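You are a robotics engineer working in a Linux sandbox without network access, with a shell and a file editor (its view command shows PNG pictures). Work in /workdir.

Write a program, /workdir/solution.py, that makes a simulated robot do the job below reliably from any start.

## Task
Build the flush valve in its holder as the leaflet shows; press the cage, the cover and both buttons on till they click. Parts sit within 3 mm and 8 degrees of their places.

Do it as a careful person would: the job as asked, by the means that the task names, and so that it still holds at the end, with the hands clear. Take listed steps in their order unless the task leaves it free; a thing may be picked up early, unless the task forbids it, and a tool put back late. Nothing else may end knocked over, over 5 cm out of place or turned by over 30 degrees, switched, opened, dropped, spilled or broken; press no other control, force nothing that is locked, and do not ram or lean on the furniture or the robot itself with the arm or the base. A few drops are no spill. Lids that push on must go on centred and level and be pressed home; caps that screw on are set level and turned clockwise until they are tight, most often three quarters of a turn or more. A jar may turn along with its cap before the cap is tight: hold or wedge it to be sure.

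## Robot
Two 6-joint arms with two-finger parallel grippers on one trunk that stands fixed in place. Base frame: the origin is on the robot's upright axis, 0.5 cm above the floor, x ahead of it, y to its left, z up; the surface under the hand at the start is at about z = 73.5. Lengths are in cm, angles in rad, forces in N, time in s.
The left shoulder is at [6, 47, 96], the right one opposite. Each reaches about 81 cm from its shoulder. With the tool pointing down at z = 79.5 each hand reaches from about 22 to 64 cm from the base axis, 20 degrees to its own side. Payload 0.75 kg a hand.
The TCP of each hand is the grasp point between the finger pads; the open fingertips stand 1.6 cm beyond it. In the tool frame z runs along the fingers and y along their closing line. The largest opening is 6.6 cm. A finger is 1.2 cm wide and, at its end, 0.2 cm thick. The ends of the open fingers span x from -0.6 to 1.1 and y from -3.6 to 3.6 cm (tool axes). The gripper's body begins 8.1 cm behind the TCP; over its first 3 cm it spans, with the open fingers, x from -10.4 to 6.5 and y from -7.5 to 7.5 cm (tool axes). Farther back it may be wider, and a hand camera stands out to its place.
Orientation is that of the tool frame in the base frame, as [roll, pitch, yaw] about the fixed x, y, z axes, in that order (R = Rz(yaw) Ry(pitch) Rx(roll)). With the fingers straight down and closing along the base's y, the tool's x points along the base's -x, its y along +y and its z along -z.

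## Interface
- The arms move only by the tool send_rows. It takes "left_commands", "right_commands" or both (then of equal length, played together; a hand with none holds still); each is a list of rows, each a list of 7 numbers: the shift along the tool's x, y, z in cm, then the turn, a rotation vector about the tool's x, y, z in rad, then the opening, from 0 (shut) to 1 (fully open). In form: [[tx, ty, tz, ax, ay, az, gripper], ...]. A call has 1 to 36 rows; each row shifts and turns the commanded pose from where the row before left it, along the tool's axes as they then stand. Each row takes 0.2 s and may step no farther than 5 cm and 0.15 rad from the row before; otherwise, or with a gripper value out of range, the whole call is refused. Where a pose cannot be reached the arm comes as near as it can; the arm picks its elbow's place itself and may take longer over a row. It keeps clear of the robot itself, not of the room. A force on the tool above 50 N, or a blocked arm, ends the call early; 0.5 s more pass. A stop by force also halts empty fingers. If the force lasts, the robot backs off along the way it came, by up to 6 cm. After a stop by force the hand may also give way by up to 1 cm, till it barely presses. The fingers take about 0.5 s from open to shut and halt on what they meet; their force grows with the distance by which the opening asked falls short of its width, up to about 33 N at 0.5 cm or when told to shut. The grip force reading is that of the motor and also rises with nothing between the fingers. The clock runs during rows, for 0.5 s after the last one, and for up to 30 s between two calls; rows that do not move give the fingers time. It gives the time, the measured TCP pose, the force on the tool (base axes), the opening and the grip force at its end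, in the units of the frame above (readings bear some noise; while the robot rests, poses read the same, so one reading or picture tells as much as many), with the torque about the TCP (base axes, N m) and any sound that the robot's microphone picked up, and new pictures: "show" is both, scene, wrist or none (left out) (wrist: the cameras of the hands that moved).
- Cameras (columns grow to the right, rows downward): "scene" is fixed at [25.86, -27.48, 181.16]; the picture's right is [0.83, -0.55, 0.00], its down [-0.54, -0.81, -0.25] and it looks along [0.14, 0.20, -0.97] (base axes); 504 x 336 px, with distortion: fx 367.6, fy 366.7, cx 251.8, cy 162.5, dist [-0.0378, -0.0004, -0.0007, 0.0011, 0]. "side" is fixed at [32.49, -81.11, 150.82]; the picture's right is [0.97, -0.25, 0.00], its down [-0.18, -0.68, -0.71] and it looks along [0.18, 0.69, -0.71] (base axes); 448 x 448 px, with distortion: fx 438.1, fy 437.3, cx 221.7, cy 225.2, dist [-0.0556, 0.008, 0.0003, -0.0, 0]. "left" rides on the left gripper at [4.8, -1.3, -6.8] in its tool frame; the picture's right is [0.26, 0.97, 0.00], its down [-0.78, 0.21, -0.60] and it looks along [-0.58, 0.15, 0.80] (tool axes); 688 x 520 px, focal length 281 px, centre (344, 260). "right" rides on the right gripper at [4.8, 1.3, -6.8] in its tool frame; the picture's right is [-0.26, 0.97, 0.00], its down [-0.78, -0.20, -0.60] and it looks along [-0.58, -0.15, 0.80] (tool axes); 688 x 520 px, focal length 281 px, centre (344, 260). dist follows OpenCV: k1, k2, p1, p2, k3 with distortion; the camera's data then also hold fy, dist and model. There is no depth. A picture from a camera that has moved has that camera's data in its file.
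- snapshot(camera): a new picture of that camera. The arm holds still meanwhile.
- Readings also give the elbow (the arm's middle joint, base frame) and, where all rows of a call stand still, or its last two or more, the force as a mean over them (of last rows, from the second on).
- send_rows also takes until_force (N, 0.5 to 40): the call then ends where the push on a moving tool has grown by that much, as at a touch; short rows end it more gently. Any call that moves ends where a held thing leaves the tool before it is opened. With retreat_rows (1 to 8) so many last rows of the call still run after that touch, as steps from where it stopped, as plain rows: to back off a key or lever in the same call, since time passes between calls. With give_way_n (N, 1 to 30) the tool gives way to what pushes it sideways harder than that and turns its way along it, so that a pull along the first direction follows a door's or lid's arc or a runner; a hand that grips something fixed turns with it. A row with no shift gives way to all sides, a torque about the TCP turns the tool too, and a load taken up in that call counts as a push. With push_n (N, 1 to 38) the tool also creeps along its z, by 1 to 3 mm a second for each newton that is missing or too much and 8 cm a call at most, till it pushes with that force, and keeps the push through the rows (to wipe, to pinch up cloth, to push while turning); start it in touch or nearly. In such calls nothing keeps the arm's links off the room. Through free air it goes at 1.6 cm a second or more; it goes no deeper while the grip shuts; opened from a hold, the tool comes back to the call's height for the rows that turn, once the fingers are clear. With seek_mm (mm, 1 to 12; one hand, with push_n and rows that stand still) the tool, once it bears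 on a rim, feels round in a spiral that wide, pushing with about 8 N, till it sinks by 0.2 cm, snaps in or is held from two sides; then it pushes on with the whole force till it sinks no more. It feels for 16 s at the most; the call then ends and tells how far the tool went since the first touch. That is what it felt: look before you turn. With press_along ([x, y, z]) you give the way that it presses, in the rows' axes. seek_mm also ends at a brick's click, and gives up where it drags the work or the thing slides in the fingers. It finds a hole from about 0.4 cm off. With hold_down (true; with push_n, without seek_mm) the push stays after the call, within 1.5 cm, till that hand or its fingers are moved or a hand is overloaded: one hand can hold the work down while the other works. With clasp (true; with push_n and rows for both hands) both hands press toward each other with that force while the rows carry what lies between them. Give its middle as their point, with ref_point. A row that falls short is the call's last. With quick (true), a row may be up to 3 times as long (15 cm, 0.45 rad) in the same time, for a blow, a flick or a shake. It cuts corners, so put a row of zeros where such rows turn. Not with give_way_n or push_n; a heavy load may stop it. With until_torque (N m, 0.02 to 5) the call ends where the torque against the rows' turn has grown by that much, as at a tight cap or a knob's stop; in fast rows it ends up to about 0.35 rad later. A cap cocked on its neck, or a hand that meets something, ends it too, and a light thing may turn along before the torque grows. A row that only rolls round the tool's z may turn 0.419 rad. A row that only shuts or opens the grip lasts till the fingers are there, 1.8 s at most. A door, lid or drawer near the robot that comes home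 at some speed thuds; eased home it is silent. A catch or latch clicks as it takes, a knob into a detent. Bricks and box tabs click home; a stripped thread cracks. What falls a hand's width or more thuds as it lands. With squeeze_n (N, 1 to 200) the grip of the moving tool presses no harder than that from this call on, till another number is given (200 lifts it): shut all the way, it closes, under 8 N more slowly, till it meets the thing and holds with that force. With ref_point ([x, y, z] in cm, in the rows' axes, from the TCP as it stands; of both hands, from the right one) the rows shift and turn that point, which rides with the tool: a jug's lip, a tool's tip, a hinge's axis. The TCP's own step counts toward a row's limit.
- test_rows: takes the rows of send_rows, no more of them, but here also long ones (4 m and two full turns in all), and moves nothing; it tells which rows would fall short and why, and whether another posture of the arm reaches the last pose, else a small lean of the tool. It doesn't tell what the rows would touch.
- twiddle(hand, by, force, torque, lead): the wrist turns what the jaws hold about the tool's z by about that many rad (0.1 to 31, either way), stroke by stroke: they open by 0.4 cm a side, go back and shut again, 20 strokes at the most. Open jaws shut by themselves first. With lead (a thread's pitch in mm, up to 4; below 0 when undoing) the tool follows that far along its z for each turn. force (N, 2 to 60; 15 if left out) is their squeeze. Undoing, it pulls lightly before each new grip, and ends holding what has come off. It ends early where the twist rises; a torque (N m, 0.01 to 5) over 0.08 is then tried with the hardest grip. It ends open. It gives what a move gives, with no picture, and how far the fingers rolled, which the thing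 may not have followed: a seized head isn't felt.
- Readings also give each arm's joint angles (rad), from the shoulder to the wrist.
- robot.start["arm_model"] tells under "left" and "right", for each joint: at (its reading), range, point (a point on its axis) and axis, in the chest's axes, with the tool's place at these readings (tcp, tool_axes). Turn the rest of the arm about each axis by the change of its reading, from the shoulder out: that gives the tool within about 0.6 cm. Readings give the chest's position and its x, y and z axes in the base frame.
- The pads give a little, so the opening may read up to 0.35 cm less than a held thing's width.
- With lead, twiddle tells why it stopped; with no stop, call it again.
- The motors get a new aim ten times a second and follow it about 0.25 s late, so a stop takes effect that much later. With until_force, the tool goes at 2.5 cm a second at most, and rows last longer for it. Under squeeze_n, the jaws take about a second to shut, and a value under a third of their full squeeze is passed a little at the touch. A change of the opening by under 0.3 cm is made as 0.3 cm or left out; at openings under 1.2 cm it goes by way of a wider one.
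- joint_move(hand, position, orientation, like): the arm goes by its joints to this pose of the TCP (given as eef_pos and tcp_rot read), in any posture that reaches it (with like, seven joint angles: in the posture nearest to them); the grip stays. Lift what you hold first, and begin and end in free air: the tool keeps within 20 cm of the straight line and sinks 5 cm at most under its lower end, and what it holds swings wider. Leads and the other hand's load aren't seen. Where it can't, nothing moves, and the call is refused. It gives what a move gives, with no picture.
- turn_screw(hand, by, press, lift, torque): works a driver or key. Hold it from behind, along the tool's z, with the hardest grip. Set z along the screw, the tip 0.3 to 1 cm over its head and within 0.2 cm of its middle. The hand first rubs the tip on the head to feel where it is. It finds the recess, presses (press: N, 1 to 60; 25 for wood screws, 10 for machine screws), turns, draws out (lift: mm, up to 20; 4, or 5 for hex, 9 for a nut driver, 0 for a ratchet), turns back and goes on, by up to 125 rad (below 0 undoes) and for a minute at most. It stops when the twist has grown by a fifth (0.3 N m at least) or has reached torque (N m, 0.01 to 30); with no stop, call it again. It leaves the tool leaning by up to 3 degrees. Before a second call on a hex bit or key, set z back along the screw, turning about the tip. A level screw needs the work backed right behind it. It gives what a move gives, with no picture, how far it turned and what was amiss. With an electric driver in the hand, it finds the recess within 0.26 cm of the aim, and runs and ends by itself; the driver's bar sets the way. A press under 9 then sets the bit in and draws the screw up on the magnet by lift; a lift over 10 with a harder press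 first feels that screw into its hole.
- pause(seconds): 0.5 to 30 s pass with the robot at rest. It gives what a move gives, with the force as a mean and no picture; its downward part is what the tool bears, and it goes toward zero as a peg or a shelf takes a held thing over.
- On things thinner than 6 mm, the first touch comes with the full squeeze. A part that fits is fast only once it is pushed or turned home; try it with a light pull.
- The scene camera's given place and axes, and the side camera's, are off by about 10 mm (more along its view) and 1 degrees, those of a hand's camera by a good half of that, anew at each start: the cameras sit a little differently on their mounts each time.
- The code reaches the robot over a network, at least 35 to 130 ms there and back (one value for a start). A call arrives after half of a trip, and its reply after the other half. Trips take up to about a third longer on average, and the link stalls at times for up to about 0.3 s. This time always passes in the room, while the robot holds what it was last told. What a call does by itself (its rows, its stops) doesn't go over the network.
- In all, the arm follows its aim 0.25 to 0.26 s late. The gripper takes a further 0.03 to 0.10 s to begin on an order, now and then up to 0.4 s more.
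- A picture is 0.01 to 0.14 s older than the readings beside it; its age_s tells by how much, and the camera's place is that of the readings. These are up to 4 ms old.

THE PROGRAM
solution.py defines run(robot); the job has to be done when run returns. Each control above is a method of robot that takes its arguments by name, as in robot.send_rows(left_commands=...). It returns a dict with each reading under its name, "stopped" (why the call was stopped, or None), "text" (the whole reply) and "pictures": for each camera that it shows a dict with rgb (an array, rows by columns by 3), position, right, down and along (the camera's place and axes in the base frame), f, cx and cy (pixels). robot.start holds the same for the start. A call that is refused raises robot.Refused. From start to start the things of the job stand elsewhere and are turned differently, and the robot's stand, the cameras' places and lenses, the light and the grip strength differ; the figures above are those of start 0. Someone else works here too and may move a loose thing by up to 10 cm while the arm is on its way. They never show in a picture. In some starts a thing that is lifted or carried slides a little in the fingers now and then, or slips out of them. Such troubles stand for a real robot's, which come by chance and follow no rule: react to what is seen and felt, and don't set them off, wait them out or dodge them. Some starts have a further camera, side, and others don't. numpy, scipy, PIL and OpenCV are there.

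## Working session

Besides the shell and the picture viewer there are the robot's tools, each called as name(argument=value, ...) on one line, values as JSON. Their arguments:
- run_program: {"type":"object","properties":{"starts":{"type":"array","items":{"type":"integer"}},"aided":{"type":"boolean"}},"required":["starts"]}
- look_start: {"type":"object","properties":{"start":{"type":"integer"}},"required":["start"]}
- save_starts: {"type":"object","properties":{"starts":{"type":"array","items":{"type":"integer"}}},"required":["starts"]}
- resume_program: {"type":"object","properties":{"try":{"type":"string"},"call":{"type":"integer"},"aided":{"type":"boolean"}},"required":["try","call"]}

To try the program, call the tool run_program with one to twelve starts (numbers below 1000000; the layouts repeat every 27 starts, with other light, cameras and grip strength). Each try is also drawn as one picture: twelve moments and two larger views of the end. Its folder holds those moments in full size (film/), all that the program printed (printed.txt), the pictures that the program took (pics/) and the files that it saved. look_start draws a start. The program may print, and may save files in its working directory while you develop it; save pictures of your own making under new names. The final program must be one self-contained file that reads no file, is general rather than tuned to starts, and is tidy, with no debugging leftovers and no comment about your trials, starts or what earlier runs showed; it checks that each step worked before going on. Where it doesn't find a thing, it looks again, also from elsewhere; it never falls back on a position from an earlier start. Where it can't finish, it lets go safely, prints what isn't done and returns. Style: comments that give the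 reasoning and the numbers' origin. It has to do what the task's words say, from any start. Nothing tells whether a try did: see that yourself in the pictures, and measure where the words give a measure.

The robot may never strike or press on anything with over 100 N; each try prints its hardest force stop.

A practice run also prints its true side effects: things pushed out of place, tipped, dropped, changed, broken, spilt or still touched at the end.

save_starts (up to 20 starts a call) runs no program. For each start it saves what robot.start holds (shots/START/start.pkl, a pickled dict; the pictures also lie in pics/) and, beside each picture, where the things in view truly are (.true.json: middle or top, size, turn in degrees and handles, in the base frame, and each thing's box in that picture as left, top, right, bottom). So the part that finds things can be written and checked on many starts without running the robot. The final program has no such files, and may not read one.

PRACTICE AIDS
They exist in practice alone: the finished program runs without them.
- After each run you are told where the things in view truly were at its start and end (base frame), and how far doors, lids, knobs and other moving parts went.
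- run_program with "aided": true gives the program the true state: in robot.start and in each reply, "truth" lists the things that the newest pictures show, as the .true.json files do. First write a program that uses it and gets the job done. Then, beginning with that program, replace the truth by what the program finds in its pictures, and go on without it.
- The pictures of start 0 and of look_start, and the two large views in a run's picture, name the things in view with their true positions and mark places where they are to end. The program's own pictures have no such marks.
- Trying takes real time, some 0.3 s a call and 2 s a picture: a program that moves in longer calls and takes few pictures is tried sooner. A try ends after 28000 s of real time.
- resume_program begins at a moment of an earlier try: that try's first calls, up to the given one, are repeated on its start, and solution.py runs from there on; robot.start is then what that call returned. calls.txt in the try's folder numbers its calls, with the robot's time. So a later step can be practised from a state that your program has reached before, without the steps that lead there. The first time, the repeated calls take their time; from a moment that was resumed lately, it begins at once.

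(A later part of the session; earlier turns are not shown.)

```bash
cd /workdir && wc -l src/*.py && cat src/a_math.py src/b_shape.py src/c_view.py
```

```text
   113 src/a_math.py
   163 src/b_shape.py
   202 src/c_view.py
   105 src/d_robot.py
   126 src/e_parts.py
   135 src/f_world.py
   275 src/g_sight.py
   233 src/h_plan.py
   198 src/i_arm.py
    73 src/j_scout.py
   171 src/k_fit.py
   190 src/l_job.py
  1984 total
import collections
import contextlib
import functools
import itertools

import cv2
import numpy as np
from scipy.spatial import ConvexHull
from scipy.spatial.transform import Rotation

# ---------------------------------------------------------------------------
# Frames. A pose is a 4 x 4 matrix; lengths are in cm and angles in rad.
# Most helpers also take stacks of their arguments.
# ---------------------------------------------------------------------------
DEG = np.pi / 180
UP = np.array([0.0, 0.0, 1.0])


def rot(axis, angle):
    i, j = (axis + 1) % 3, (axis + 2) % 3
    R = np.zeros(np.shape(angle) + (3, 3))
    R[..., axis, axis] = 1
    R[..., i, i] = R[..., j, j] = np.cos(angle)
    R[..., j, i] = np.sin(angle)
    R[..., i, j] = -R[..., j, i]
    return R


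rot_x, rot_y, rot_z = (functools.partial(rot, axis) for axis in range(3))


def turn(rotvec):
    return cv2.Rodrigues(np.array(rotvec, float))[0]


def rotvec_of(R):
    return Rotation.from_matrix(R).as_rotvec()


def swing(a, b):
    """The shortest turn that takes direction a to direction b."""
    axis = np.cross(a, b) + (1e-9, 0, 0)
    return turn(unit(axis) * np.arctan2(np.linalg.norm(axis), np.dot(a, b)))


def frame(p=(0, 0, 0), R=np.eye(3)):
    T = np.zeros(np.broadcast_shapes(np.shape(p)[:-1], np.shape(R)[:-2]) + (4, 4))
    T[..., :3, :3], T[..., :3, 3], T[..., 3, 3] = R, p, 1
    return T


def inverse(T):
    R = T[..., :3, :3].swapaxes(-1, -2)
    return frame(-(R @ T[..., :3, 3:])[..., 0], R)


def apply(T, points):
    return np.asarray(points, float) @ T[:3, :3].T + T[:3, 3]


def about(point, R):
    """The motion that turns by R round a point."""
    return frame(point - R @ point, R)


def nudge(six):
    """The small motion given by a shift and a rotation vector."""
    return frame(six[:3], turn(six[3:6]))


def offset(A, B):
    """Shift and rotation vector from pose A to pose B, in A's axes."""
    D = inverse(A) @ B
    return np.r_[D[:3, 3], rotvec_of(D[:3, :3])]


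def adjoint(T):
    """Rewrites a nudge of the frame T as a nudge of the frame that T is given in."""
    A = np.zeros((6, 6))
    A[:3, :3] = A[3:, 3:] = T[:3, :3]
    x, y, z = T[:3, 3]
    A[:3, 3:] = np.array([[0, -z, y], [z, 0, -x], [-y, x, 0]]) @ T[:3, :3]
    return A


def spread(shift, angle):
    """The covariance of a nudge, from standard deviations (one, or one for each axis)."""
    return np.diag(np.r_[np.ones(3) * shift, np.ones(3) * angle] ** 2)


def raised(T, height):
    return frame(np.multiply.outer(height, UP)) @ T


def length(v):
    return np.linalg.norm(v, axis=-1)


def unit(v):
    return v / (length(v)[..., None] + 1e-15)


def wrap(a, period=2 * np.pi):
    return (a + period / 2) % period - period / 2


def yaw_of(T):
    return np.arctan2(T[1, 0], T[0, 0])


def tilt_of(T):
    return np.arccos(np.clip(T[..., 2, 2], -1, 1))
def note(*a): print(*[np.round(x, 2) if isinstance(x, (float, np.floating, np.ndarray)) else x for x in a])  #DEV
from a_math import *  #DEV


# ---------------------------------------------------------------------------
# Solids: turned profiles and blocks, with their edges and a ray test.
# ---------------------------------------------------------------------------
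BLOCK_FACES = [(0, 3, 2, 1), (4, 5, 6, 7), (0, 1, 5, 4), (1, 2, 6, 5), (2, 3, 7, 6), (3, 0, 4, 7)]
BLOCK_EDGES = [(*sorted(set(f) & set(g)), i, j)
               for (i, f), (j, g) in itertools.combinations(enumerate(BLOCK_FACES), 2)
               if set(f) & set(g)]


def block(xs, ys, zs, top_xs=None, top_ys=None, yaw=0.0):
    """The eight corners of a box whose top may differ from its foot."""
    corners = [(x[i], y[j], z) for x, y, z in ((xs, ys, zs[0]), (top_xs or xs, top_ys or ys, zs[1]))
               for i, j in ((0, 0), (1, 0), (1, 1), (0, 1))]
    return np.array(corners) @ rot_z(yaw).T


def ring(inner, outer, bottom, top, chamfer=0.0):
    """The profile of a tube; a chamfer breaks all four of its edges."""
    if not chamfer:
        return [(inner, bottom), (outer, bottom), (outer, top), (inner, top)]
    c = chamfer
    return [(inner + c, bottom), (outer - c, bottom), (outer, bottom + c), (outer, top - c),
            (outer - c, top), (inner + c, top), (inner, top - c), (inner, bottom + c)]


class Shape:
    """A union of turned profiles and convex blocks.

    A profile is (x of its upright axis, corners (r, z) counter-clockwise).
    """

    def __init__(self, colour, profiles=(), blocks=(), spacing=0.25, shiny=False):
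        self.colour = np.log(np.array(colour, float))
        self.shiny = shiny
        self.spacing = spacing
        creases, walls, segments, planes = [], [], [], []
        for x0, corners in profiles:
            a = np.array(corners, float)
            b = np.roll(a, -1, 0)
            normal = unit(np.c_[b[:, 1] - a[:, 1], a[:, 0] - b[:, 0]])
            for k, (r, z) in enumerate(a):
                if r > 0 or b[k, 0] > 0:
                    segments.append((x0, r, z, *b[k], *normal[k]))
                    count = int(abs(b[k, 1] - z) / spacing + 0.37)
                    walls += [(x0, *(a[k] + (b[k] - a[k]) * (i + 0.5) / count), *normal[k])
                              for i in range(count)]
                if r > 0:
                    count = max(12, int(2 * np.pi * r / spacing))
                    angle = (np.arange(count) + 0.5 * k) * 2 * np.pi / count
                    out = np.c_[np.cos(angle), np.sin(angle), 0 * angle]
                    creases.append(np.stack(
                        [out * r + (x0, 0, z), np.cross(UP, out)]
                        + [out * n[0] + UP * n[1] for n in (normal[k - 1], normal[k])], 1))
        for v in blocks:
            normal = unit(np.array([np.cross(v[c] - v[a], v[d] - v[b]) for a, b, c, d in BLOCK_FACES]))
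            middle = v[np.array(BLOCK_FACES)].mean(1)
            normal *= np.sign(np.sum(normal * (middle - v.mean(0)), 1))[:, None]
            planes.append(np.c_[normal, np.sum(normal * middle, 1)])
            for a, b, i, j in BLOCK_EDGES:
                count = int(length(v[b] - v[a]) / spacing + 0.37)
                rows = np.tile([v[a], unit(v[b] - v[a]), normal[i], normal[j]], (count, 1, 1))
                rows[:, 0] += np.outer((np.arange(count) + 0.5) / max(count, 1), v[b] - v[a])
                creases.append(rows)
        # Each crease sample holds its point, its direction and both faces' normals.
        self.creases = np.concatenate(creases)
        self.walls = np.array(walls).reshape(-1, 5)
        self.segments = np.array(segments).reshape(-1, 7)
        self.planes = np.array(planes).reshape(-1, 6, 4)
        self.corners = np.array(blocks).reshape(-1, 3)
        self.points = self.creases[:, 0]
        self.middle = (self.points.min(0) + self.points.max(0)) / 2
        self.radius = length(self.points - self.middle).max() + spacing
        self.height = self.points[:, 2].max()

    def skin(self):
        """Points about 7 mm apart on the edges and turned walls, for keeping clear of the solid."""
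        x0, r, z = self.walls.T[:3, :, None]
        angle = np.arange(24) * 15 * DEG
        walls = np.stack([x0 + r * np.cos(angle), r * np.sin(angle), z + 0 * angle], -1)
        points = np.r_[self.points, walls.reshape(-1, 3)]
        points = points[np.argsort(-length(points - self.middle))]
        return points[np.unique(np.round(points / 0.7), axis=0, return_index=True)[1]]

    def distance(self, poses, points):
        """For each pose of this solid's blocks, the least distance of the points (below 0: inside).

        The farthest face plane of a block stands for the distance, which errs on the safe side.
        """
        points = np.c_[points, np.ones(len(points))].T.astype(np.float32)
        planes = self.planes.transpose(1, 0, 2).reshape(-1, 4) * (1, 1, 1, -1)
        return np.array([(moved @ points).reshape(6, -1).max(0).min(initial=99)
                         for moved in (planes @ inverse(poses)).astype(np.float32)])

    def edges(self, eye):
        """Points, directions and outward normals of creases and outlines, and which face the eye."""
        point, along, n1, n2 = self.creases.transpose(1, 0, 2)
        front1, front2 = (np.sum(n * (eye - point), 1) > 0 for n in (n1, n2))
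        found = [(point, along, n1 * front1[:, None] + n2 * front2[:, None], front1 | front2)]
        # A turned wall's outline lies where its normal is square to the line of sight.
        x0, r, z, nr, nz = self.walls.T
        cosine = (r - nz / nr * (eye[2] - z)) / (np.hypot(eye[0] - x0, eye[1]) + 1e-9)
        for side in (-1, 1):
            angle = np.arctan2(eye[1], eye[0] - x0) + side * np.arccos(np.clip(cosine, -1, 1))
            c, s = np.cos(angle), np.sin(angle)
            found.append((np.c_[x0 + r * c, r * s, z], np.c_[-nz * c, -nz * s, nr],
                          np.c_[nr * c, nr * s, nz], (np.abs(cosine) < 0.98) & (nr > 0)))
        return [np.concatenate(column) for column in zip(*found)]

    def cast(self, eye, rays):
        """How far along each ray (in its own lengths) it meets the solid, and the normal there."""
        reach, normal = np.full(len(rays), np.inf), np.zeros((len(rays), 3))
        to_middle = self.middle - eye
        near = np.flatnonzero(to_middle @ to_middle - np.maximum(unit(rays) @ to_middle, 0) ** 2
                              < self.radius ** 2)
        for cast, faces in ((self._cast_turned, self.segments), (self._cast_blocks, self.planes)):
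            if len(near) and len(faces):
                with np.errstate(divide="ignore", invalid="ignore"):
                    t, n = cast(eye, rays[near])
                closer = t < reach[near]
                reach[near[closer]], normal[near[closer]] = t[closer], n[closer]
        return reach, normal

    def _cast_turned(self, eye, rays):
        dx, dy, dz = np.ascontiguousarray(rays.T)
        flat = dx * dx + dy * dy
        best, which = np.full(len(rays), np.inf), np.zeros(len(rays), int)
        for k, (x0, r0, z0, r1, z1, nr, nz) in enumerate(self.segments):
            ex, ey, ez = eye[0] - x0, eye[1], eye[2]
            b, c = ex * dx + ey * dy, ex * ex + ey * ey
            if abs(nr) < 1e-6:
                if nz * (ez - z0) <= 0:
                    continue
                t = (z0 - ez) / dz
                square = (flat * t + 2 * b) * t + c
                within = (square - r0 * r0) * (square - r1 * r1) <= 0
            else:
                slope = (r1 - r0) / (z1 - z0)
                r_eye = r0 + slope * (ez - z0)
                a, b = flat - (slope * dz) ** 2, b - r_eye * slope * dz
                # Of the cone's two roots, the one where the ray enters the material.
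                t = (-b - np.sign(nr) * np.sqrt(b * b - a * (c - r_eye * r_eye))) / a
                z = ez + t * dz
                within = (z - z0) * (z - z1) <= 0
            hit = within & (t > 0) & (t < best)
            best[hit], which[hit] = t[hit], k
        x0, nr, nz = self.segments[which][:, [0, 5, 6]].T
        out = unit(np.c_[eye[0] - x0 + best * dx, eye[1] + best * dy])
        return best, np.c_[out * nr[:, None], nz]

    def _cast_blocks(self, eye, rays):
        best, normal = np.full(len(rays), np.inf), np.zeros((len(rays), 3))
        for planes in self.planes:
            slope = planes[:, :3] @ rays.T
            t = (planes[:, 3] - planes[:, :3] @ eye)[:, None] / slope
            entries = np.where(slope < 0, t, -np.inf)
            entry = entries.max(0)
            hit = (entry > 0) & (entry < np.where(slope >= 0, t, np.inf).min(0)) & (entry < best)
            best[hit], normal[hit] = entry[hit], planes[entries[:, hit].argmax(0), :3]
        return best, normal
from b_shape import *  #DEV


# ---------------------------------------------------------------------------
# Pictures, and the edges that a solid should show in them.
# ---------------------------------------------------------------------------
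# Brightness and two colour differences, from red, green and blue.
OPPONENT = np.array([[1 / 3, 1 / 3, 1 / 3], [0.5, -0.5, 0.0], [0.29, 0.29, -0.58]], np.float32)
# The kind of colour that lies behind an outline; only the sense of the step to it is used.
BACKDROP = (120, 102, 86)


class Picture:
    """One picture with its lens and its gradients."""

    def __init__(self, data):
        self.rgb = np.ascontiguousarray(data["rgb"])
        self.f, self.centre = data["f"], np.array([data["cx"], data["cy"]])
        if "dist" in data:
            lens = np.array([[self.f, 0, data["cx"]], [0, data["fy"], data["cy"]], [0, 0, 1]])
            ideal = lens.copy()
            ideal[1, 1] = self.f
            self.rgb = cv2.undistort(self.rgb, lens, np.array(data["dist"], float), None, ideal)
        self.size = np.array(self.rgb.shape[1::-1])
        self.given = frame(data["position"], Rotation.from_matrix(
            np.array([data["right"], data["down"], data["along"]]).T).as_matrix())
        image = cv2.GaussianBlur(self.rgb.astype(np.float32) @ OPPONENT.T, (0, 0), 0.7)
        self.gradients = [cv2.Scharr(image, -1, *axis, scale=1 / 32) for axis in ((1, 0), (0, 1))]
        # Most of a picture is plain, so the median gradient measures its grain.
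        self.grain = 0.5 + 2.5 * float(np.median(np.abs(self.gradients[0][::3, ::3, 0])))

    def project(self, points):
        return points[..., :2] / np.maximum(points[..., 2:], 1e-3) * self.f + self.centre

    def rays(self, pixels):
        return np.c_[(pixels - self.centre) / self.f, np.ones(len(pixels))]

    def holds(self, pixels, border=3):
        return np.all((pixels > border) & (pixels < self.size - 1 - border), axis=-1)

    def strength(self, edges, pixels):
        """How strongly each expected edge shows at each of its trial pixels (edges x trials x 2)."""
        pixels = pixels.astype(np.float32)
        normal = edges.normal.astype(np.float32)
        step = sum(cv2.remap(g, pixels, None, cv2.INTER_LINEAR) * normal[:, k, None, None]
                   for k, g in enumerate(self.gradients))
        signed = np.einsum("ijk,ik->ij", step, edges.contrast)
        return np.maximum(signed, -signed * edges.either_way[:, None])


def first_hit(solids, rays):
    """Casts rays from a camera at solids (shape, pose in the camera, scale)."""
    reach, which = np.full(len(rays), np.inf), np.full(len(rays), -1)
    normal = np.zeros((len(rays), 3))
    for k, (shape, T, scale) in enumerate(solids):
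        t, n = shape.cast(inverse(T)[:3, 3] / scale, rays @ T[:3, :3] / scale)
        closer = t < reach
        reach[closer], which[closer], normal[closer] = t[closer], k, n[closer] @ T[:3, :3].T
    return reach, which, normal


class Edges:
    """The edge samples of one solid that a camera can see, with the contrast to expect."""

    def __init__(self, picture, solid, solids, up, most=400):
        shape, T, scale = solid
        local, along, out, keep = shape.edges(inverse(T)[:3, 3] / scale)
        point = apply(T, local * scale)
        keep &= (point[:, 2] > 1.5) & picture.holds(picture.project(point))
        index = np.flatnonzero(keep)
        index = index[np.linspace(0, len(index) - 1, min(len(index), 2 * most)).astype(int)]
        # A sample lifted 0.2 mm off its edge is in view if nothing lies before it.
        lifted = apply(T, (local[index] + 0.02 * out[index]) * scale)
        index = index[first_hit(solids, lifted)[0] > 0.998]
        point = point[index]
        pixel = picture.project(point)
        run = (picture.project(point + 0.01 * along[index] @ T[:3, :3].T) - pixel) / 0.01
        normal = unit(run)[:, ::-1] * (1, -1)
        # The faces 1.5 px to either side tell the colour step. Light comes from above:
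        # upright walls are about 0.4 darker in log brightness than level faces.
        colours = np.array([s[0].colour for s in solids] + [np.log(BACKDROP)])
        shiny = np.array([s[0].shiny for s in solids] + [False])
        reach, which, face = (a.reshape(2, len(index), *a.shape[1:]) for a in first_hit(
            solids, picture.rays(np.r_[pixel + 1.5 * normal, pixel - 1.5 * normal])))
        shade = np.where(which < 0, 0, 0.4 * (face @ up - 1))
        colour = (colours[which] + shade[..., None]) @ OPPONENT.T
        step = colour[0] - colour[1]
        tinted = length(step[:, 1:]) > 0.3
        either_way = ~tinted & ((np.abs(step[:, 0]) < 0.3) | shiny[which].any(0))
        step[:, 0] = np.where(either_way, np.copysign(0.4, step[:, 0]), step[:, 0] * np.where(tinted, 0.4, 1))
        # Creases inside one smooth face (where two pieces of the model meet) don't show.
        with np.errstate(invalid="ignore"):
            seen = ((which[0] != which[1]) | (np.sum(face[0] * face[1], 1) < 0.9)
                    | (np.abs(reach[0] - reach[1]) > 0.5) | shape.shiny)
        self.index, self.local, self.pixel = index[seen], local[index[seen]], pixel[seen]
        self.normal = normal[seen]
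        self.contrast = unit(step[seen]).astype(np.float32)
        self.either_way = either_way[seen].astype(np.float32)
        # Samples closer together than 3 px see the same pixels and share their say.
        self.weight = np.minimum(1, length(run[seen]) * shape.spacing / 3)

    def match(self, picture, pixel, span):
        """For each sample, the way along its normal to the likeliest edge, and how clear that is."""
        steps = np.arange(-int(span) - 2, int(span) + 3)
        strength = picture.strength(self, pixel[:, None] + steps[:, None] * self.normal[:, None])
        before, here, after = strength[:, :-2], strength[:, 1:-1], strength[:, 2:]
        peak = (here >= before) & (here > after) & (here > 0)
        way = steps[1:-1] + np.where(peak, (after - before) / (2 * (2 * here - before - after) + 1e-9), 0)
        merit = np.where(peak, np.sqrt(np.abs(here)), 0) * np.exp(-(way / span) ** 2)
        best = np.arange(len(pixel)), merit.argmax(1)
        return way[best], peak[best] * here[best] ** 2 / (here[best] ** 2 + picture.grain ** 2)

    def shift_scores(self, picture, span, stride=1.5):
        """The share of the edges found when all are shifted alike, over a square of shifts."""
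        steps = np.arange(-int(span / stride), int(span / stride) + 1) * stride
        shifts = np.stack(np.meshgrid(steps, steps), -1).reshape(-1, 2)
        strength = np.maximum(picture.strength(self, self.pixel[:, None] + shifts), 0)
        score = self.weight @ (strength / (strength + 2 * picture.grain)) / self.weight.sum()
        return shifts, score


def pixel_motion(picture, T, local):
    """How the pixels of a solid's points move with a nudge of its pose (points x 2 x 6)."""
    point = apply(T, local)
    lens = np.zeros((len(point), 2, 3))
    lens[:, 0, 0] = lens[:, 1, 1] = 1
    lens[:, :, 2] = -point[:, :2] / point[:, 2:]
    shift = (lens * (picture.f / point[:, 2, None, None])) @ T[:3, :3]
    return np.concatenate([shift, np.cross(local[:, None], shift)], 2)


class Fit:
    """Lays a solid's edges on those in a picture.

    The seven unknowns are a nudge of its pose and a change of its scale; prior is their
    covariance. amount tells how much edge is in view, support which share of it was found.
    """

    def __init__(self, picture, solid, others, up, prior, step=np.zeros(7)):
        self.picture, self.solid, self.others, self.up = picture, solid, others, up
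        self.step, self.support, self.surprise = step, 0.0, 0.0
        if not self._trace():
            return
        # Shadows and blur shift an outline by some 0.3 px, and fatten or thin it
        # by as much, which looks like a change of scale.
        shift = 0.3 * length(solid[1][:3, 3]) / picture.f
        self.slack = np.diag(np.r_[[shift] * 3, [0.3 * DEG] * 3, 0.002 + 0.3 / self.edges.pixel.std(0).sum()] ** 2)
        prior = prior + self.slack
        stiffness = np.linalg.inv(prior)
        span = self._shift(prior)
        rounds = 4 + int(3 * np.log(span / 2))
        for k, span in enumerate(np.maximum(span * 0.72 ** np.arange(rounds), 2)):
            if k % 3 == 1 and not self._trace():
                return
            pixel, motion = self._pixels()
            way, clear = self.edges.match(picture, pixel, span)
            J = np.einsum("ij,ijk->ik", self.edges.normal, motion)
            # A match is trusted to a third of the span that was searched, strays less.
            weight = clear * self.edges.weight / ((span / 3) ** 2 + way ** 2)
            self.information = J.T @ (J * weight[:, None])
            self.step = self.step + np.linalg.solve(self.information + stiffness,
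                                                    J.T @ (weight * way) - stiffness @ self.step)
        say = self.edges.weight * (1 - 0.5 * self.edges.either_way)
        self.support = say @ (np.sqrt(clear) * np.exp(-(way / 1.3) ** 2)) / say.sum()
        self.pull = stiffness @ self.step
        self.surprise = np.sqrt(self.step @ self.pull)

    @property
    def placed(self):
        shape, T, scale = self.solid
        return shape, T @ nudge(self.step), scale + self.step[6]

    @property
    def merit(self):
        return self.support - 0.004 * self.surprise ** 2

    def _trace(self):
        self.edges = Edges(self.picture, self.placed, [self.placed] + self.others, self.up)
        self.amount = self.edges.weight.sum()
        return self.amount > 12

    def _pixels(self):
        _, T, scale = self.placed
        local = self.edges.local
        motion = pixel_motion(self.picture, T, local * scale)
        return (self.picture.project(apply(T, local * scale)),
                np.concatenate([motion, motion[..., :3] @ local[..., None]], 2))

    def _shift(self, prior):
        """Slides the whole outline to where it fits best; gives the span that is left to search."""
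        motion = self._pixels()[1]
        mean = motion.mean(0)
        doubt = mean @ prior @ mean.T + np.eye(2)
        span = min(3 * np.sqrt(doubt.diagonal().max()), 45)
        if span > 4:
            shifts, score = self.edges.shift_scores(self.picture, span)
            score -= 0.005 * np.sum(shifts @ np.linalg.inv(doubt) * shifts, 1)
            gain = prior @ mean.T @ np.linalg.inv(doubt)
            self.step = self.step + gain @ shifts[score.argmax()]
            prior = prior - gain @ mean @ prior
        J = np.einsum("ij,ijk->ik", self.edges.normal, motion)
        return np.clip(2.5 * np.sqrt(np.mean(np.sum(J @ prior * J, 1))), 2.5, 50)
```

```bash
cd /workdir && cat src/d_robot.py src/e_parts.py src/f_world.py
```

```text
from c_view import *  #DEV


# ---------------------------------------------------------------------------
# The robot's build: link lengths and joint ranges as in its arm model, the
# hand as in its description and as its own camera shows it.
# ---------------------------------------------------------------------------
SHOULDER = {"left": frame((6, 47, 96)), "right": frame((6, -47, 96))}
UPPER_ARM, CRANK = np.hypot(5.955, 30), np.arctan2(5.955, 30)
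FOREARM, HAND = 30.0, 19.97
JOINT_AXES = (2, 1, 1, 2, 1, 2)
# The elbow stays 20 degrees short of straight and the wrist 12 degrees, since
# a straight joint would let the arm choose another posture than the planned one.
LOWEST = np.array([-2.0, -1.7, CRANK + 20 * DEG, -2.95, 12 * DEG, -2.95])
HIGHEST = np.array([2.0, 1.2, 2.9, 2.95, 2.1, 2.95])
WIDEST = 6.6
# The shoulders stand on a deck. The robot keeps its hands off this x and z of the
# deck's front edge, and this far from the shoulders' upright axes (found with test_rows).
DECK, COLUMN = (17.6, 83.2), 9.0
# The middle of the last square centimetre of a finger's pad, in the tool frame.
PAD = np.array([0.34, 0.0, 1.1])
DOWN = np.diag([-1.0, 1.0, -1.0])
BLACK = (25, 25, 25)
LINK = Shape(BLACK, blocks=[block((-3.5, 3.5), (-4, 4), (-3, 32))], spacing=1.5)


def joint_frames(q):
    """The frame after each of the six joints, from the shoulder; the last one is the tool's."""
    q = np.moveaxis(q, -1, 0)
    steps = [(0, rot_z(q[0])), (0, rot_y(q[1] + CRANK)), (UPPER_ARM, rot_y(q[2] - CRANK)),
             (FOREARM, rot_z(q[3])), (0, rot_y(q[4])), (HAND, rot_z(q[5]))]
    return list(itertools.accumulate((frame(reach * UP, R) for reach, R in steps), np.matmul))


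def tool_at(q):
    return joint_frames(q)[-1]


def joints_for(T):
    """The joint angles, elbow up, for a tool pose given from the shoulder."""
    wrist = T[..., :3, 3] - HAND * T[..., :3, 2]
    span = length(wrist)
    waist, pitch = np.arctan2(wrist[..., 1], wrist[..., 0]), np.arccos(wrist[..., 2] / span)
    upper, fore = (pitch + side * np.arccos(np.clip((a * a + span ** 2 - b * b) / (2 * a * span), -1, 1))
                   for side, a, b in ((-1, UPPER_ARM, FOREARM), (1, FOREARM, UPPER_ARM)))
    R = rot_y(-fore) @ rot_z(-waist) @ T[..., :3, :3]
    return np.stack([waist, upper - CRANK, fore - upper + CRANK, np.arctan2(R[..., 1, 2], R[..., 0, 2]),
                     tilt_of(R), np.arctan2(R[..., 2, 1], -R[..., 2, 0])], -1)


def levers(q):
    """The lever that the tool's weight has on each joint, signed like the rise it makes."""
    frames = joint_frames(q)
    return np.stack([np.cross(F[..., :3, axis], (frames[-1] - F)[..., :3, 3])[..., 2]
                     for F, axis in zip(frames, JOINT_AXES)], -1)


def jacobian(q):
    """The nudge of the tool, in its own axes, for a turn of each joint."""
    frames = joint_frames(q)
    back = inverse(frames[-1])
    return np.array([adjoint(back @ F)[:, 3 + axis] for F, axis in zip(frames, JOINT_AXES)]).T


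def strain(q):
    """How awkward a posture is: 0 when easy, about 1 for each joint at a limit, infinite beyond."""
    room = np.minimum(q - LOWEST, HIGHEST - q) / (np.array([10, 5, 25, 90, 25, 50]) * DEG)
    return np.where(room.min(-1) < 0, np.inf, np.sum(np.maximum(1 - room, 0) ** 2, -1))


def body_room(poses, shape):
    """How far a solid stays from the deck and the shoulders, for poses in the base frame."""
    room = np.full(len(poses), 9.0)
    near = (poses[:, 0, :3] @ shape.corners.T).min(1) + poses[:, 0, 3] < DECK[0] + 4
    x, y, z = (poses[near, :3, :3] @ shape.skin.T + poses[near, :3, 3:]).transpose(1, 0, 2)
    axis = SHOULDER["left"][:2, 3]
    room[near] = np.minimum(np.maximum(x - DECK[0], z - DECK[1]),
                            np.hypot(x - axis[0], np.abs(y) - axis[1]) - COLUMN).min(1)
    return room


def leaning(azimuth, tilt):
    """The tool's axes with a level closing line, the fingers tilted from straight down to an azimuth.

    With a positive tilt the hand's camera is underneath.
    """
    return rot_z(azimuth) @ rot_y(-tilt) @ DOWN


@functools.lru_cache(maxsize=None)
def _hand_shapes(gap):
    finger = block((-1.75, 1.694), (0.435, 2.126), (-2.8, 1.6), (-0.159, 0.836), (0, 0.166))
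    knuckle = block((-2.8, 2.6), (0.7, 3.1), (-8.1, -2.5), (-1.8, 1.8), (0.35, 2.6))
    fingers, knuckles = ([(b + (0, gap / 2, 0)) * (1, side, 1) for side in (1, -1)] for b in (finger, knuckle))
    rest = knuckles + [block((-3.5, 3.5), (-7.5, 7.5), (-11.5, -8.1)),    # rail
                       block((-3.5, 3.5), (-4, 4), (-22, -11.5)),         # motors
                       block((-11.1, -3.5), (-2.3, 2.3), (-14, -9.3))]    # bracket
    camera = block((3.3, 6.5), (-3, 3), (-9.5, -6.3))
    return (Shape(BLACK, blocks=fingers, spacing=0.12), Shape(BLACK, blocks=rest, spacing=1.5),
            Shape(BLACK, blocks=fingers + rest + [camera], spacing=0.8))


def hand_shapes(gap):
    """The fingers, what else hides things from the hand's camera, and the whole hand."""
    return _hand_shapes(round(float(gap), 2))
from d_robot import *  #DEV


# ---------------------------------------------------------------------------
# The kit. The proportions were measured in close-up pictures; its actual size
# is one common scale that the program measures anew. Each part's frame has z
# along the valve's axis, from the part's foot, and x toward the overflow pipe.
# ---------------------------------------------------------------------------
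WHITE, GREY, CHROME = (190, 190, 182), (115, 115, 122), (120, 120, 115)
PIPE_X = 5.15
LUGS = (-0.94, 1.29)


def button(half_width, dot):
    """A box; the dot on top and the pocket below stand a hair proud, so that their edges count."""
    return Shape(CHROME, [(0, ring(0, dot, 1.3, 1.39))],
                 [block((-half_width, half_width), (-1.67, 1.67), (0, 1.38)),
                  block((-0.33, 0.33), (-0.85, 0.85), (-0.001, 0.1))], spacing=0.15, shiny=True)


SHAPES = {
    "holder": Shape(
        (60, 60, 64), [(0, [(2.23, 0.6), (3.43, 0.6), (3.43, 3.65), (3.15, 3.65), (3.15, 3.33), (2.23, 3.33)])],
        [block((-5.61, 9.58), (-4.62, 4.62), (0, 0.6)), block((3.93, 6.47), (-2.15, 2.15), (0.6, 4.31))]
        + [block((4.3, 6.1), (1.72, 2.17), (4.31, 5.21), top_ys=(2.08, 2.17)) * (1, side, 1) for side in (1, -1)],
        spacing=0.35, shiny=True),
    "gasket": Shape((28, 28, 28), [(0, ring(2.23, 2.97, 0, 0.8))]),
    "seat": Shape(
        WHITE,
        [(0, [(1.79, 0), (2.08, 0), (2.08, 2.19), (2.97, 2.19), (2.97, 2.59), (2.16, 2.59), (2.16, 3.06),
              (2.01, 3.23), (1.79, 3.23)]),
         (0, [(0, 2.61), (0.39, 2.61), (0.39, 11.45), (0.2, 11.67), (0, 11.67)]),
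         (PIPE_X, [(0, 2.24), (1.68, 2.24), (1.68, 4.67), (1.33, 4.67), (1.33, 2.65), (0, 2.65)])],
        [block((2.74, 3.75), (-0.96, 0.96), (2.17, 3.27)), block((-0.1, 0.1), (-1.8, 1.8), (1.81, 2.61))]),
    "seal": Shape((150, 40, 35), [(0, [(0.45, 0), (2.07, 0), (2.07, 0.27), (0.88, 0.27), (0.88, 1.11),
                                       (0.78, 1.21), (0.45, 1.21)])]),
    "tube": Shape(GREY, [(0, [(0.95, 0), (1.98, 0), (1.98, 1.09), (1.08, 1.09), (1.08, 7.12), (0.94, 7.26),
                              (0.45, 7.26), (0.45, 1.0), (0.95, 1.0)])]),
    "green float": Shape((45, 120, 60), [(0, ring(1.14, 2.08, 0, 1.98, 0.13))]),
    "blue float": Shape((45, 85, 165), [(0, ring(1.14, 2.08, 0, 2.74, 0.13))]),
    "cage": Shape(
        WHITE, [(0, ring(2.23, 2.58, 0, 1.37)), (0, ring(2.23, 2.58, 6.14, 9.06))],
        [block((2.21, 2.50), (-0.60, 0.60), (1.27, 6.23), yaw=yaw * DEG) for yaw in (45, 135, 225, 315)]),
    "pipe": Shape(WHITE, [(0, ring(1.08, 1.28, 0, 12.08))]),
    "cover": Shape(
        GREY,
        [(0, [(0, 0), (2.16, 0), (2.16, 0.69), (2.65, 0.69), (2.65, 1.47), (2.56, 1.59), (0, 1.59)]),
         (PIPE_X, ring(1.37, 1.72, 0.81, 1.59))],
        [block((2.30, 3.73), (-0.88, 0.88), (0.81, 1.56))]
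        + [block((x - 0.31, x + 0.31), (-0.79, 0.79), (1.59, 2.28), (x - 0.20, x + 0.20), (-0.79, 0.79)) for x in LUGS]),
    "funnel": Shape((35, 135, 130), [(0, [(1.40, 0), (1.56, 0), (1.56, 1.44), (2.07, 2.75), (1.81, 2.75),
                                          (1.29, 1.40), (1.08, 1.40), (1.08, 1.18), (1.40, 1.18)])]),
    "big button": button(1.17, 0.63),
    "small button": button(0.73, 0.31),
}

# Grips are tried from all these sides of a part and at all these tilts to its axis.
AZIMUTHS, TILTS = np.meshgrid(np.arange(0, 360, 10) * DEG, np.arange(-180, 180, 5) * DEG, indexing="ij")


class Part:
    """What the leaflet and the part's shape say about handling it.

    host, place: the part that locates it, and where its origin lies in that part's frame.
    entries: heights above its place at which it meets a lead-in, from the top down.
    guide: the part that it meets first, if that one may stand a little off its host's axis.
    grip: height and half width at which the pads take it (two half widths for a box).
    wall: how far from its axis it is taken, if it is too soft to be taken across.
    folds: how many times it looks the same in a turn (0: round); reversible: also upside down.
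    """

    def __init__(self, name, host, place, entries, grip, folds=0, reversible=False, clicks=False,
                 wall=0.0, guide=None):
        self.name, self.shape, self.host, self.entries = name, SHAPES[name], host, entries
        self.place = np.array([place[0], 0.0, place[1]])
        self.grip_point, self.boxy = grip[0] * UP, len(grip) > 2
        # Every second tilt takes the wall on the other side.
        self.aside = np.outer((-1) ** np.arange(TILTS.shape[1]), (0, wall, 0))
        self.half_widths = np.where(np.abs(np.sin(AZIMUTHS)) > 0.7, grip[1], grip[-1])
        self.folds, self.reversible, self.clicks, self.wall = folds, reversible, clicks, wall
        # The point that has to meet the guide's axis.
        self.guide, self.nose = guide, np.array([PIPE_X * (guide == "pipe"), 0, 0])
        self.spins = np.linspace(0, 2 * np.pi, folds or 24, endpoint=False)
        self.carrier = "holder" if host == "holder" else "seat"

    def turned_like(self, T, other):
        """The pose T, turned as near to another as leaves the part looking the same."""
        yaw = yaw_of(inverse(T) @ other)
        return T @ frame(R=rot_z(yaw - (wrap(yaw, 2 * np.pi / self.folds) if self.folds else 0)))

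    def rests(self):
        """The turns that lay it on each face it can rest on, upright first."""
        points = self.shape.points - self.shape.skin.mean(0)
        faces = ConvexHull(points).equations
        downs = [-UP]
        for face in faces[np.argsort(-faces[:, 3])] if self.host else ():
            down = face[:3] * (1, 1, -1 if self.reversible and face[2] > 0 else 1)
            # It rests on a face of its hull if its middle lies over that face.
            stable = np.all(faces[:, :3] @ (-face[3] * face[:3]) + faces[:, 3] < 0.005)
            alike = rot_z(np.linspace(0, 2 * np.pi, (self.folds or 36) + 1)) @ down
            if stable and np.max(alike @ np.transpose(downs)) < np.cos(20 * DEG):
                downs.append(down)
        return [swing(down, -UP) for down in downs]

    def resting(self, R, spot, scale):
        """Its pose when it lies on the table turned by R, with its middle over a spot."""
        middle = R @ self.shape.middle * scale
        return frame((*(spot[:2] - middle[:2]), -scale * np.min(self.shape.points @ R[2])), R)


# In the leaflet's order.
PARTS = {part.name: part for part in (
    Part("holder", None, (0, 0), (), (0, 0), folds=1),
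    Part("gasket", "holder", (0, 3.5), (0.3,), (0.95, 0.4), reversible=True, wall=2.57),
    Part("seat", "holder", (0, 2.19), (2.15, 1.15), (7.0, 0.39), folds=1, guide="gasket"),
    Part("seal", "seat", (0, 3.27), (8.4,), (1.15, 0.88)),
    Part("tube", "seat", (0, 3.68), (7.05,), (5.0, 1.08)),
    Part("green float", "tube", (0, 1.12), (6.15,), (1.3, 2.08), reversible=True),
    Part("blue float", "tube", (0, 3.11), (4.15,), (1.8, 2.08), reversible=True),
    Part("cage", "seat", (0, 2.61), (6.9, 0.7), (7.7, 2.57), folds=4, clicks=True, guide="blue float"),
    Part("pipe", "seat", (PIPE_X, 2.6), (2.07,), (7.5, 1.28), reversible=True),
    Part("cover", "cage", (0, 8.39), (2.87, 0.67), (1.4, 2.65), folds=1, clicks=True, guide="pipe"),
    Part("funnel", "pipe", (0, 10.92), (1.16,), (2.6, 2.08)),
    Part("big button", "cover", (LUGS[0], 1.58), (0.68,), (1.0, 1.17, 1.67), folds=2, clicks=True),
    Part("small button", "cover", (LUGS[1], 1.58), (0.68,), (1.0, 0.73, 1.67), folds=2, clicks=True))}
from e_parts import *  #DEV


# ---------------------------------------------------------------------------
# What is believed about the room: one Kalman filter over the arms' errors, the
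# cameras' mounts, the kit's scale and every part's pose. Its frame is the base
# frame lowered onto the table top.
# ---------------------------------------------------------------------------
# What is left of a tool's error once its arm's constant errors are known.
PLAY = spread(0.05, 0.15 * DEG)


class World:
    """Named poses, each given in its parent's frame, and named numbers, with one covariance."""

    def __init__(self):
        self.value, self.parent, self.slot, self.prior = {}, dict.fromkeys(PARTS), {}, {}
        self.joints, self.gap = {}, {}
        self.missing, self.trust = set(PARTS), {}
        self.cov = np.zeros((0, 0))
        self.put("scale", np.ones(1), np.eye(1) * 0.04 ** 2)
        # The description puts the table at about 73.5, give or take a centimetre or so.
        self.put("robot", frame(-73.5 * UP), spread((0, 0, 1.2), 0))
        for side, shoulder in SHOULDER.items():
            self.put(side + " shoulder", shoulder, spread((0.4, 0.3, 0.15), 0.3 * DEG), "robot")
            self.put(side + " offsets", np.zeros(6), spread(0.5 * DEG, 3 * DEG))
            self.put(side, frame(), PLAY, side + " shoulder")

    @property
    def scale(self):
        return self.value["scale"][0]

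    @property
    def things(self):
        return [name for name in PARTS if name in self.value]

    def loose(self, name):
        return name != "holder" and self.parent[name] is None

    def put(self, name, value, cov, parent=None):
        """Sets an unknown afresh, forgetting what was known of it."""
        if name not in self.slot:
            self.slot[name] = slice(len(self.cov), len(self.cov) + len(cov))
            self.cov = np.pad(self.cov, (0, len(cov)))
        self.value[name], self.parent[name], self.prior[name] = value, parent, cov
        self.loosen(name, cov, keep=0)

    def loosen(self, name, cov, keep=1.0):
        slot = self.slot[name]
        self.cov[slot] *= keep
        self.cov[:, slot] *= keep
        self.cov[slot, slot] += cov

    def start_over(self):
        """Keeps all values, but is only twice as sure of each as when it was first set."""
        for name, cov in self.prior.items():
            self.loosen(name, cov / 4, keep=0)

    def read_arm(self, side, q, gap):
        """Takes new readings; the play is a new one once the joints have turned by some 15 degrees."""
        keep = np.exp(-length(q - self.joints.get(side, q)) / 0.25)
        self.value[side] = nudge(keep * offset(frame(), self.value[side]))
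        self.loosen(side, (1 - keep ** 2) * PLAY, keep)
        self.joints[side], self.gap[side] = q, gap

    def locate(self, name):
        """A frame's pose, and how it is nudged by a change of each unknown."""
        if name is None:
            return frame(), np.zeros((6, len(self.cov)))
        T, J = self.locate(self.parent[name])
        if name in SHOULDER:
            q = self.joints[name] + self.value[name + " offsets"]
            T, J = T @ tool_at(q), adjoint(inverse(tool_at(q))) @ J
            J[:, self.slot[name + " offsets"]] += jacobian(q)
        J = adjoint(inverse(self.value[name])) @ J
        J[:, self.slot[name]] += np.eye(6)
        return T @ self.value[name], J

    def pose(self, name):
        return self.locate(name)[0]

    def hand_over(self, name, parent):
        """Lets a thing ride on another parent from now on, where it is."""
        (T, J), (P, K) = self.locate(name), self.locate(parent)
        self.value[name], self.parent[name] = inverse(P) @ T, parent
        change = np.eye(len(self.cov))
        change[self.slot[name]] = J - adjoint(inverse(T) @ P) @ K
        self.cov = change @ self.cov @ change.T

    def relabel(self, name, motion):
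        """Swaps a part's frame for another in which the part looks the same."""
        self.value[name] = self.value[name] @ motion
        slot, A = self.slot[name], adjoint(inverse(motion))
        self.cov[slot] = A @ self.cov[slot]
        self.cov[:, slot] = self.cov[:, slot] @ A.T

    def seen_from(self, camera, name):
        """A thing's pose in a camera, and how a Fit's seven unknowns depend on those of the filter."""
        (T, J), (C, K) = self.locate(name), self.locate(camera)
        J = np.r_[J - adjoint(inverse(T) @ C) @ K, np.zeros((1, len(self.cov)))]
        J[6, self.slot["scale"]] = name not in SHOULDER
        return inverse(C) @ T, J

    def learn(self, J, fit):
        reach = self.cov @ J.T
        change = reach @ fit.pull
        self.cov -= reach @ np.linalg.solve(np.eye(7) + fit.information @ (J @ reach + fit.slack),
                                            fit.information) @ reach.T
        self.cov = (self.cov + self.cov.T) / 2
        # The filter is linear: correcting an arm by an angle leaves errors of about its square, 40 cm out.
        bend = sum(np.sum(change[self.slot[side + " offsets"]] ** 2) for side in SHOULDER)
        for name, value in self.value.items():
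            step = change[self.slot[name]]
            self.value[name] = value @ nudge(step) if value.ndim == 2 else value + step
            if value.ndim == 2 and self.parent[name] in (None, "robot"):
                self.loosen(name, spread(40 * bend, bend))

    def tool_at(self, side, q):
        """Where the tool truly is when the joints read q."""
        return self.pose(side + " shoulder") @ tool_at(q + self.value[side + " offsets"]) @ self.value[side]

    def joints_for(self, side, T):
        """What the joints read when the tool truly is at T."""
        T = inverse(self.pose(side + " shoulder")) @ T @ inverse(self.value[side])
        return joints_for(T) - self.value[side + " offsets"]

    def solids(self):
        """Everything that can hide something, by name: shape, pose and scale."""
        found = {name: (SHAPES[name], self.pose(name), self.scale) for name in self.things}
        for side, q in self.joints.items():
            fingers, rest, _ = hand_shapes(self.gap[side])
            links = self.pose(side + " shoulder") @ np.array(joint_frames(q))
            found.update({side: (fingers, self.pose(side), 1), side + " hand": (rest, self.pose(side), 1),
                          side + " upper arm": (LINK, links[1], 1), side + " forearm": (LINK, links[2], 1)})
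        return found
```

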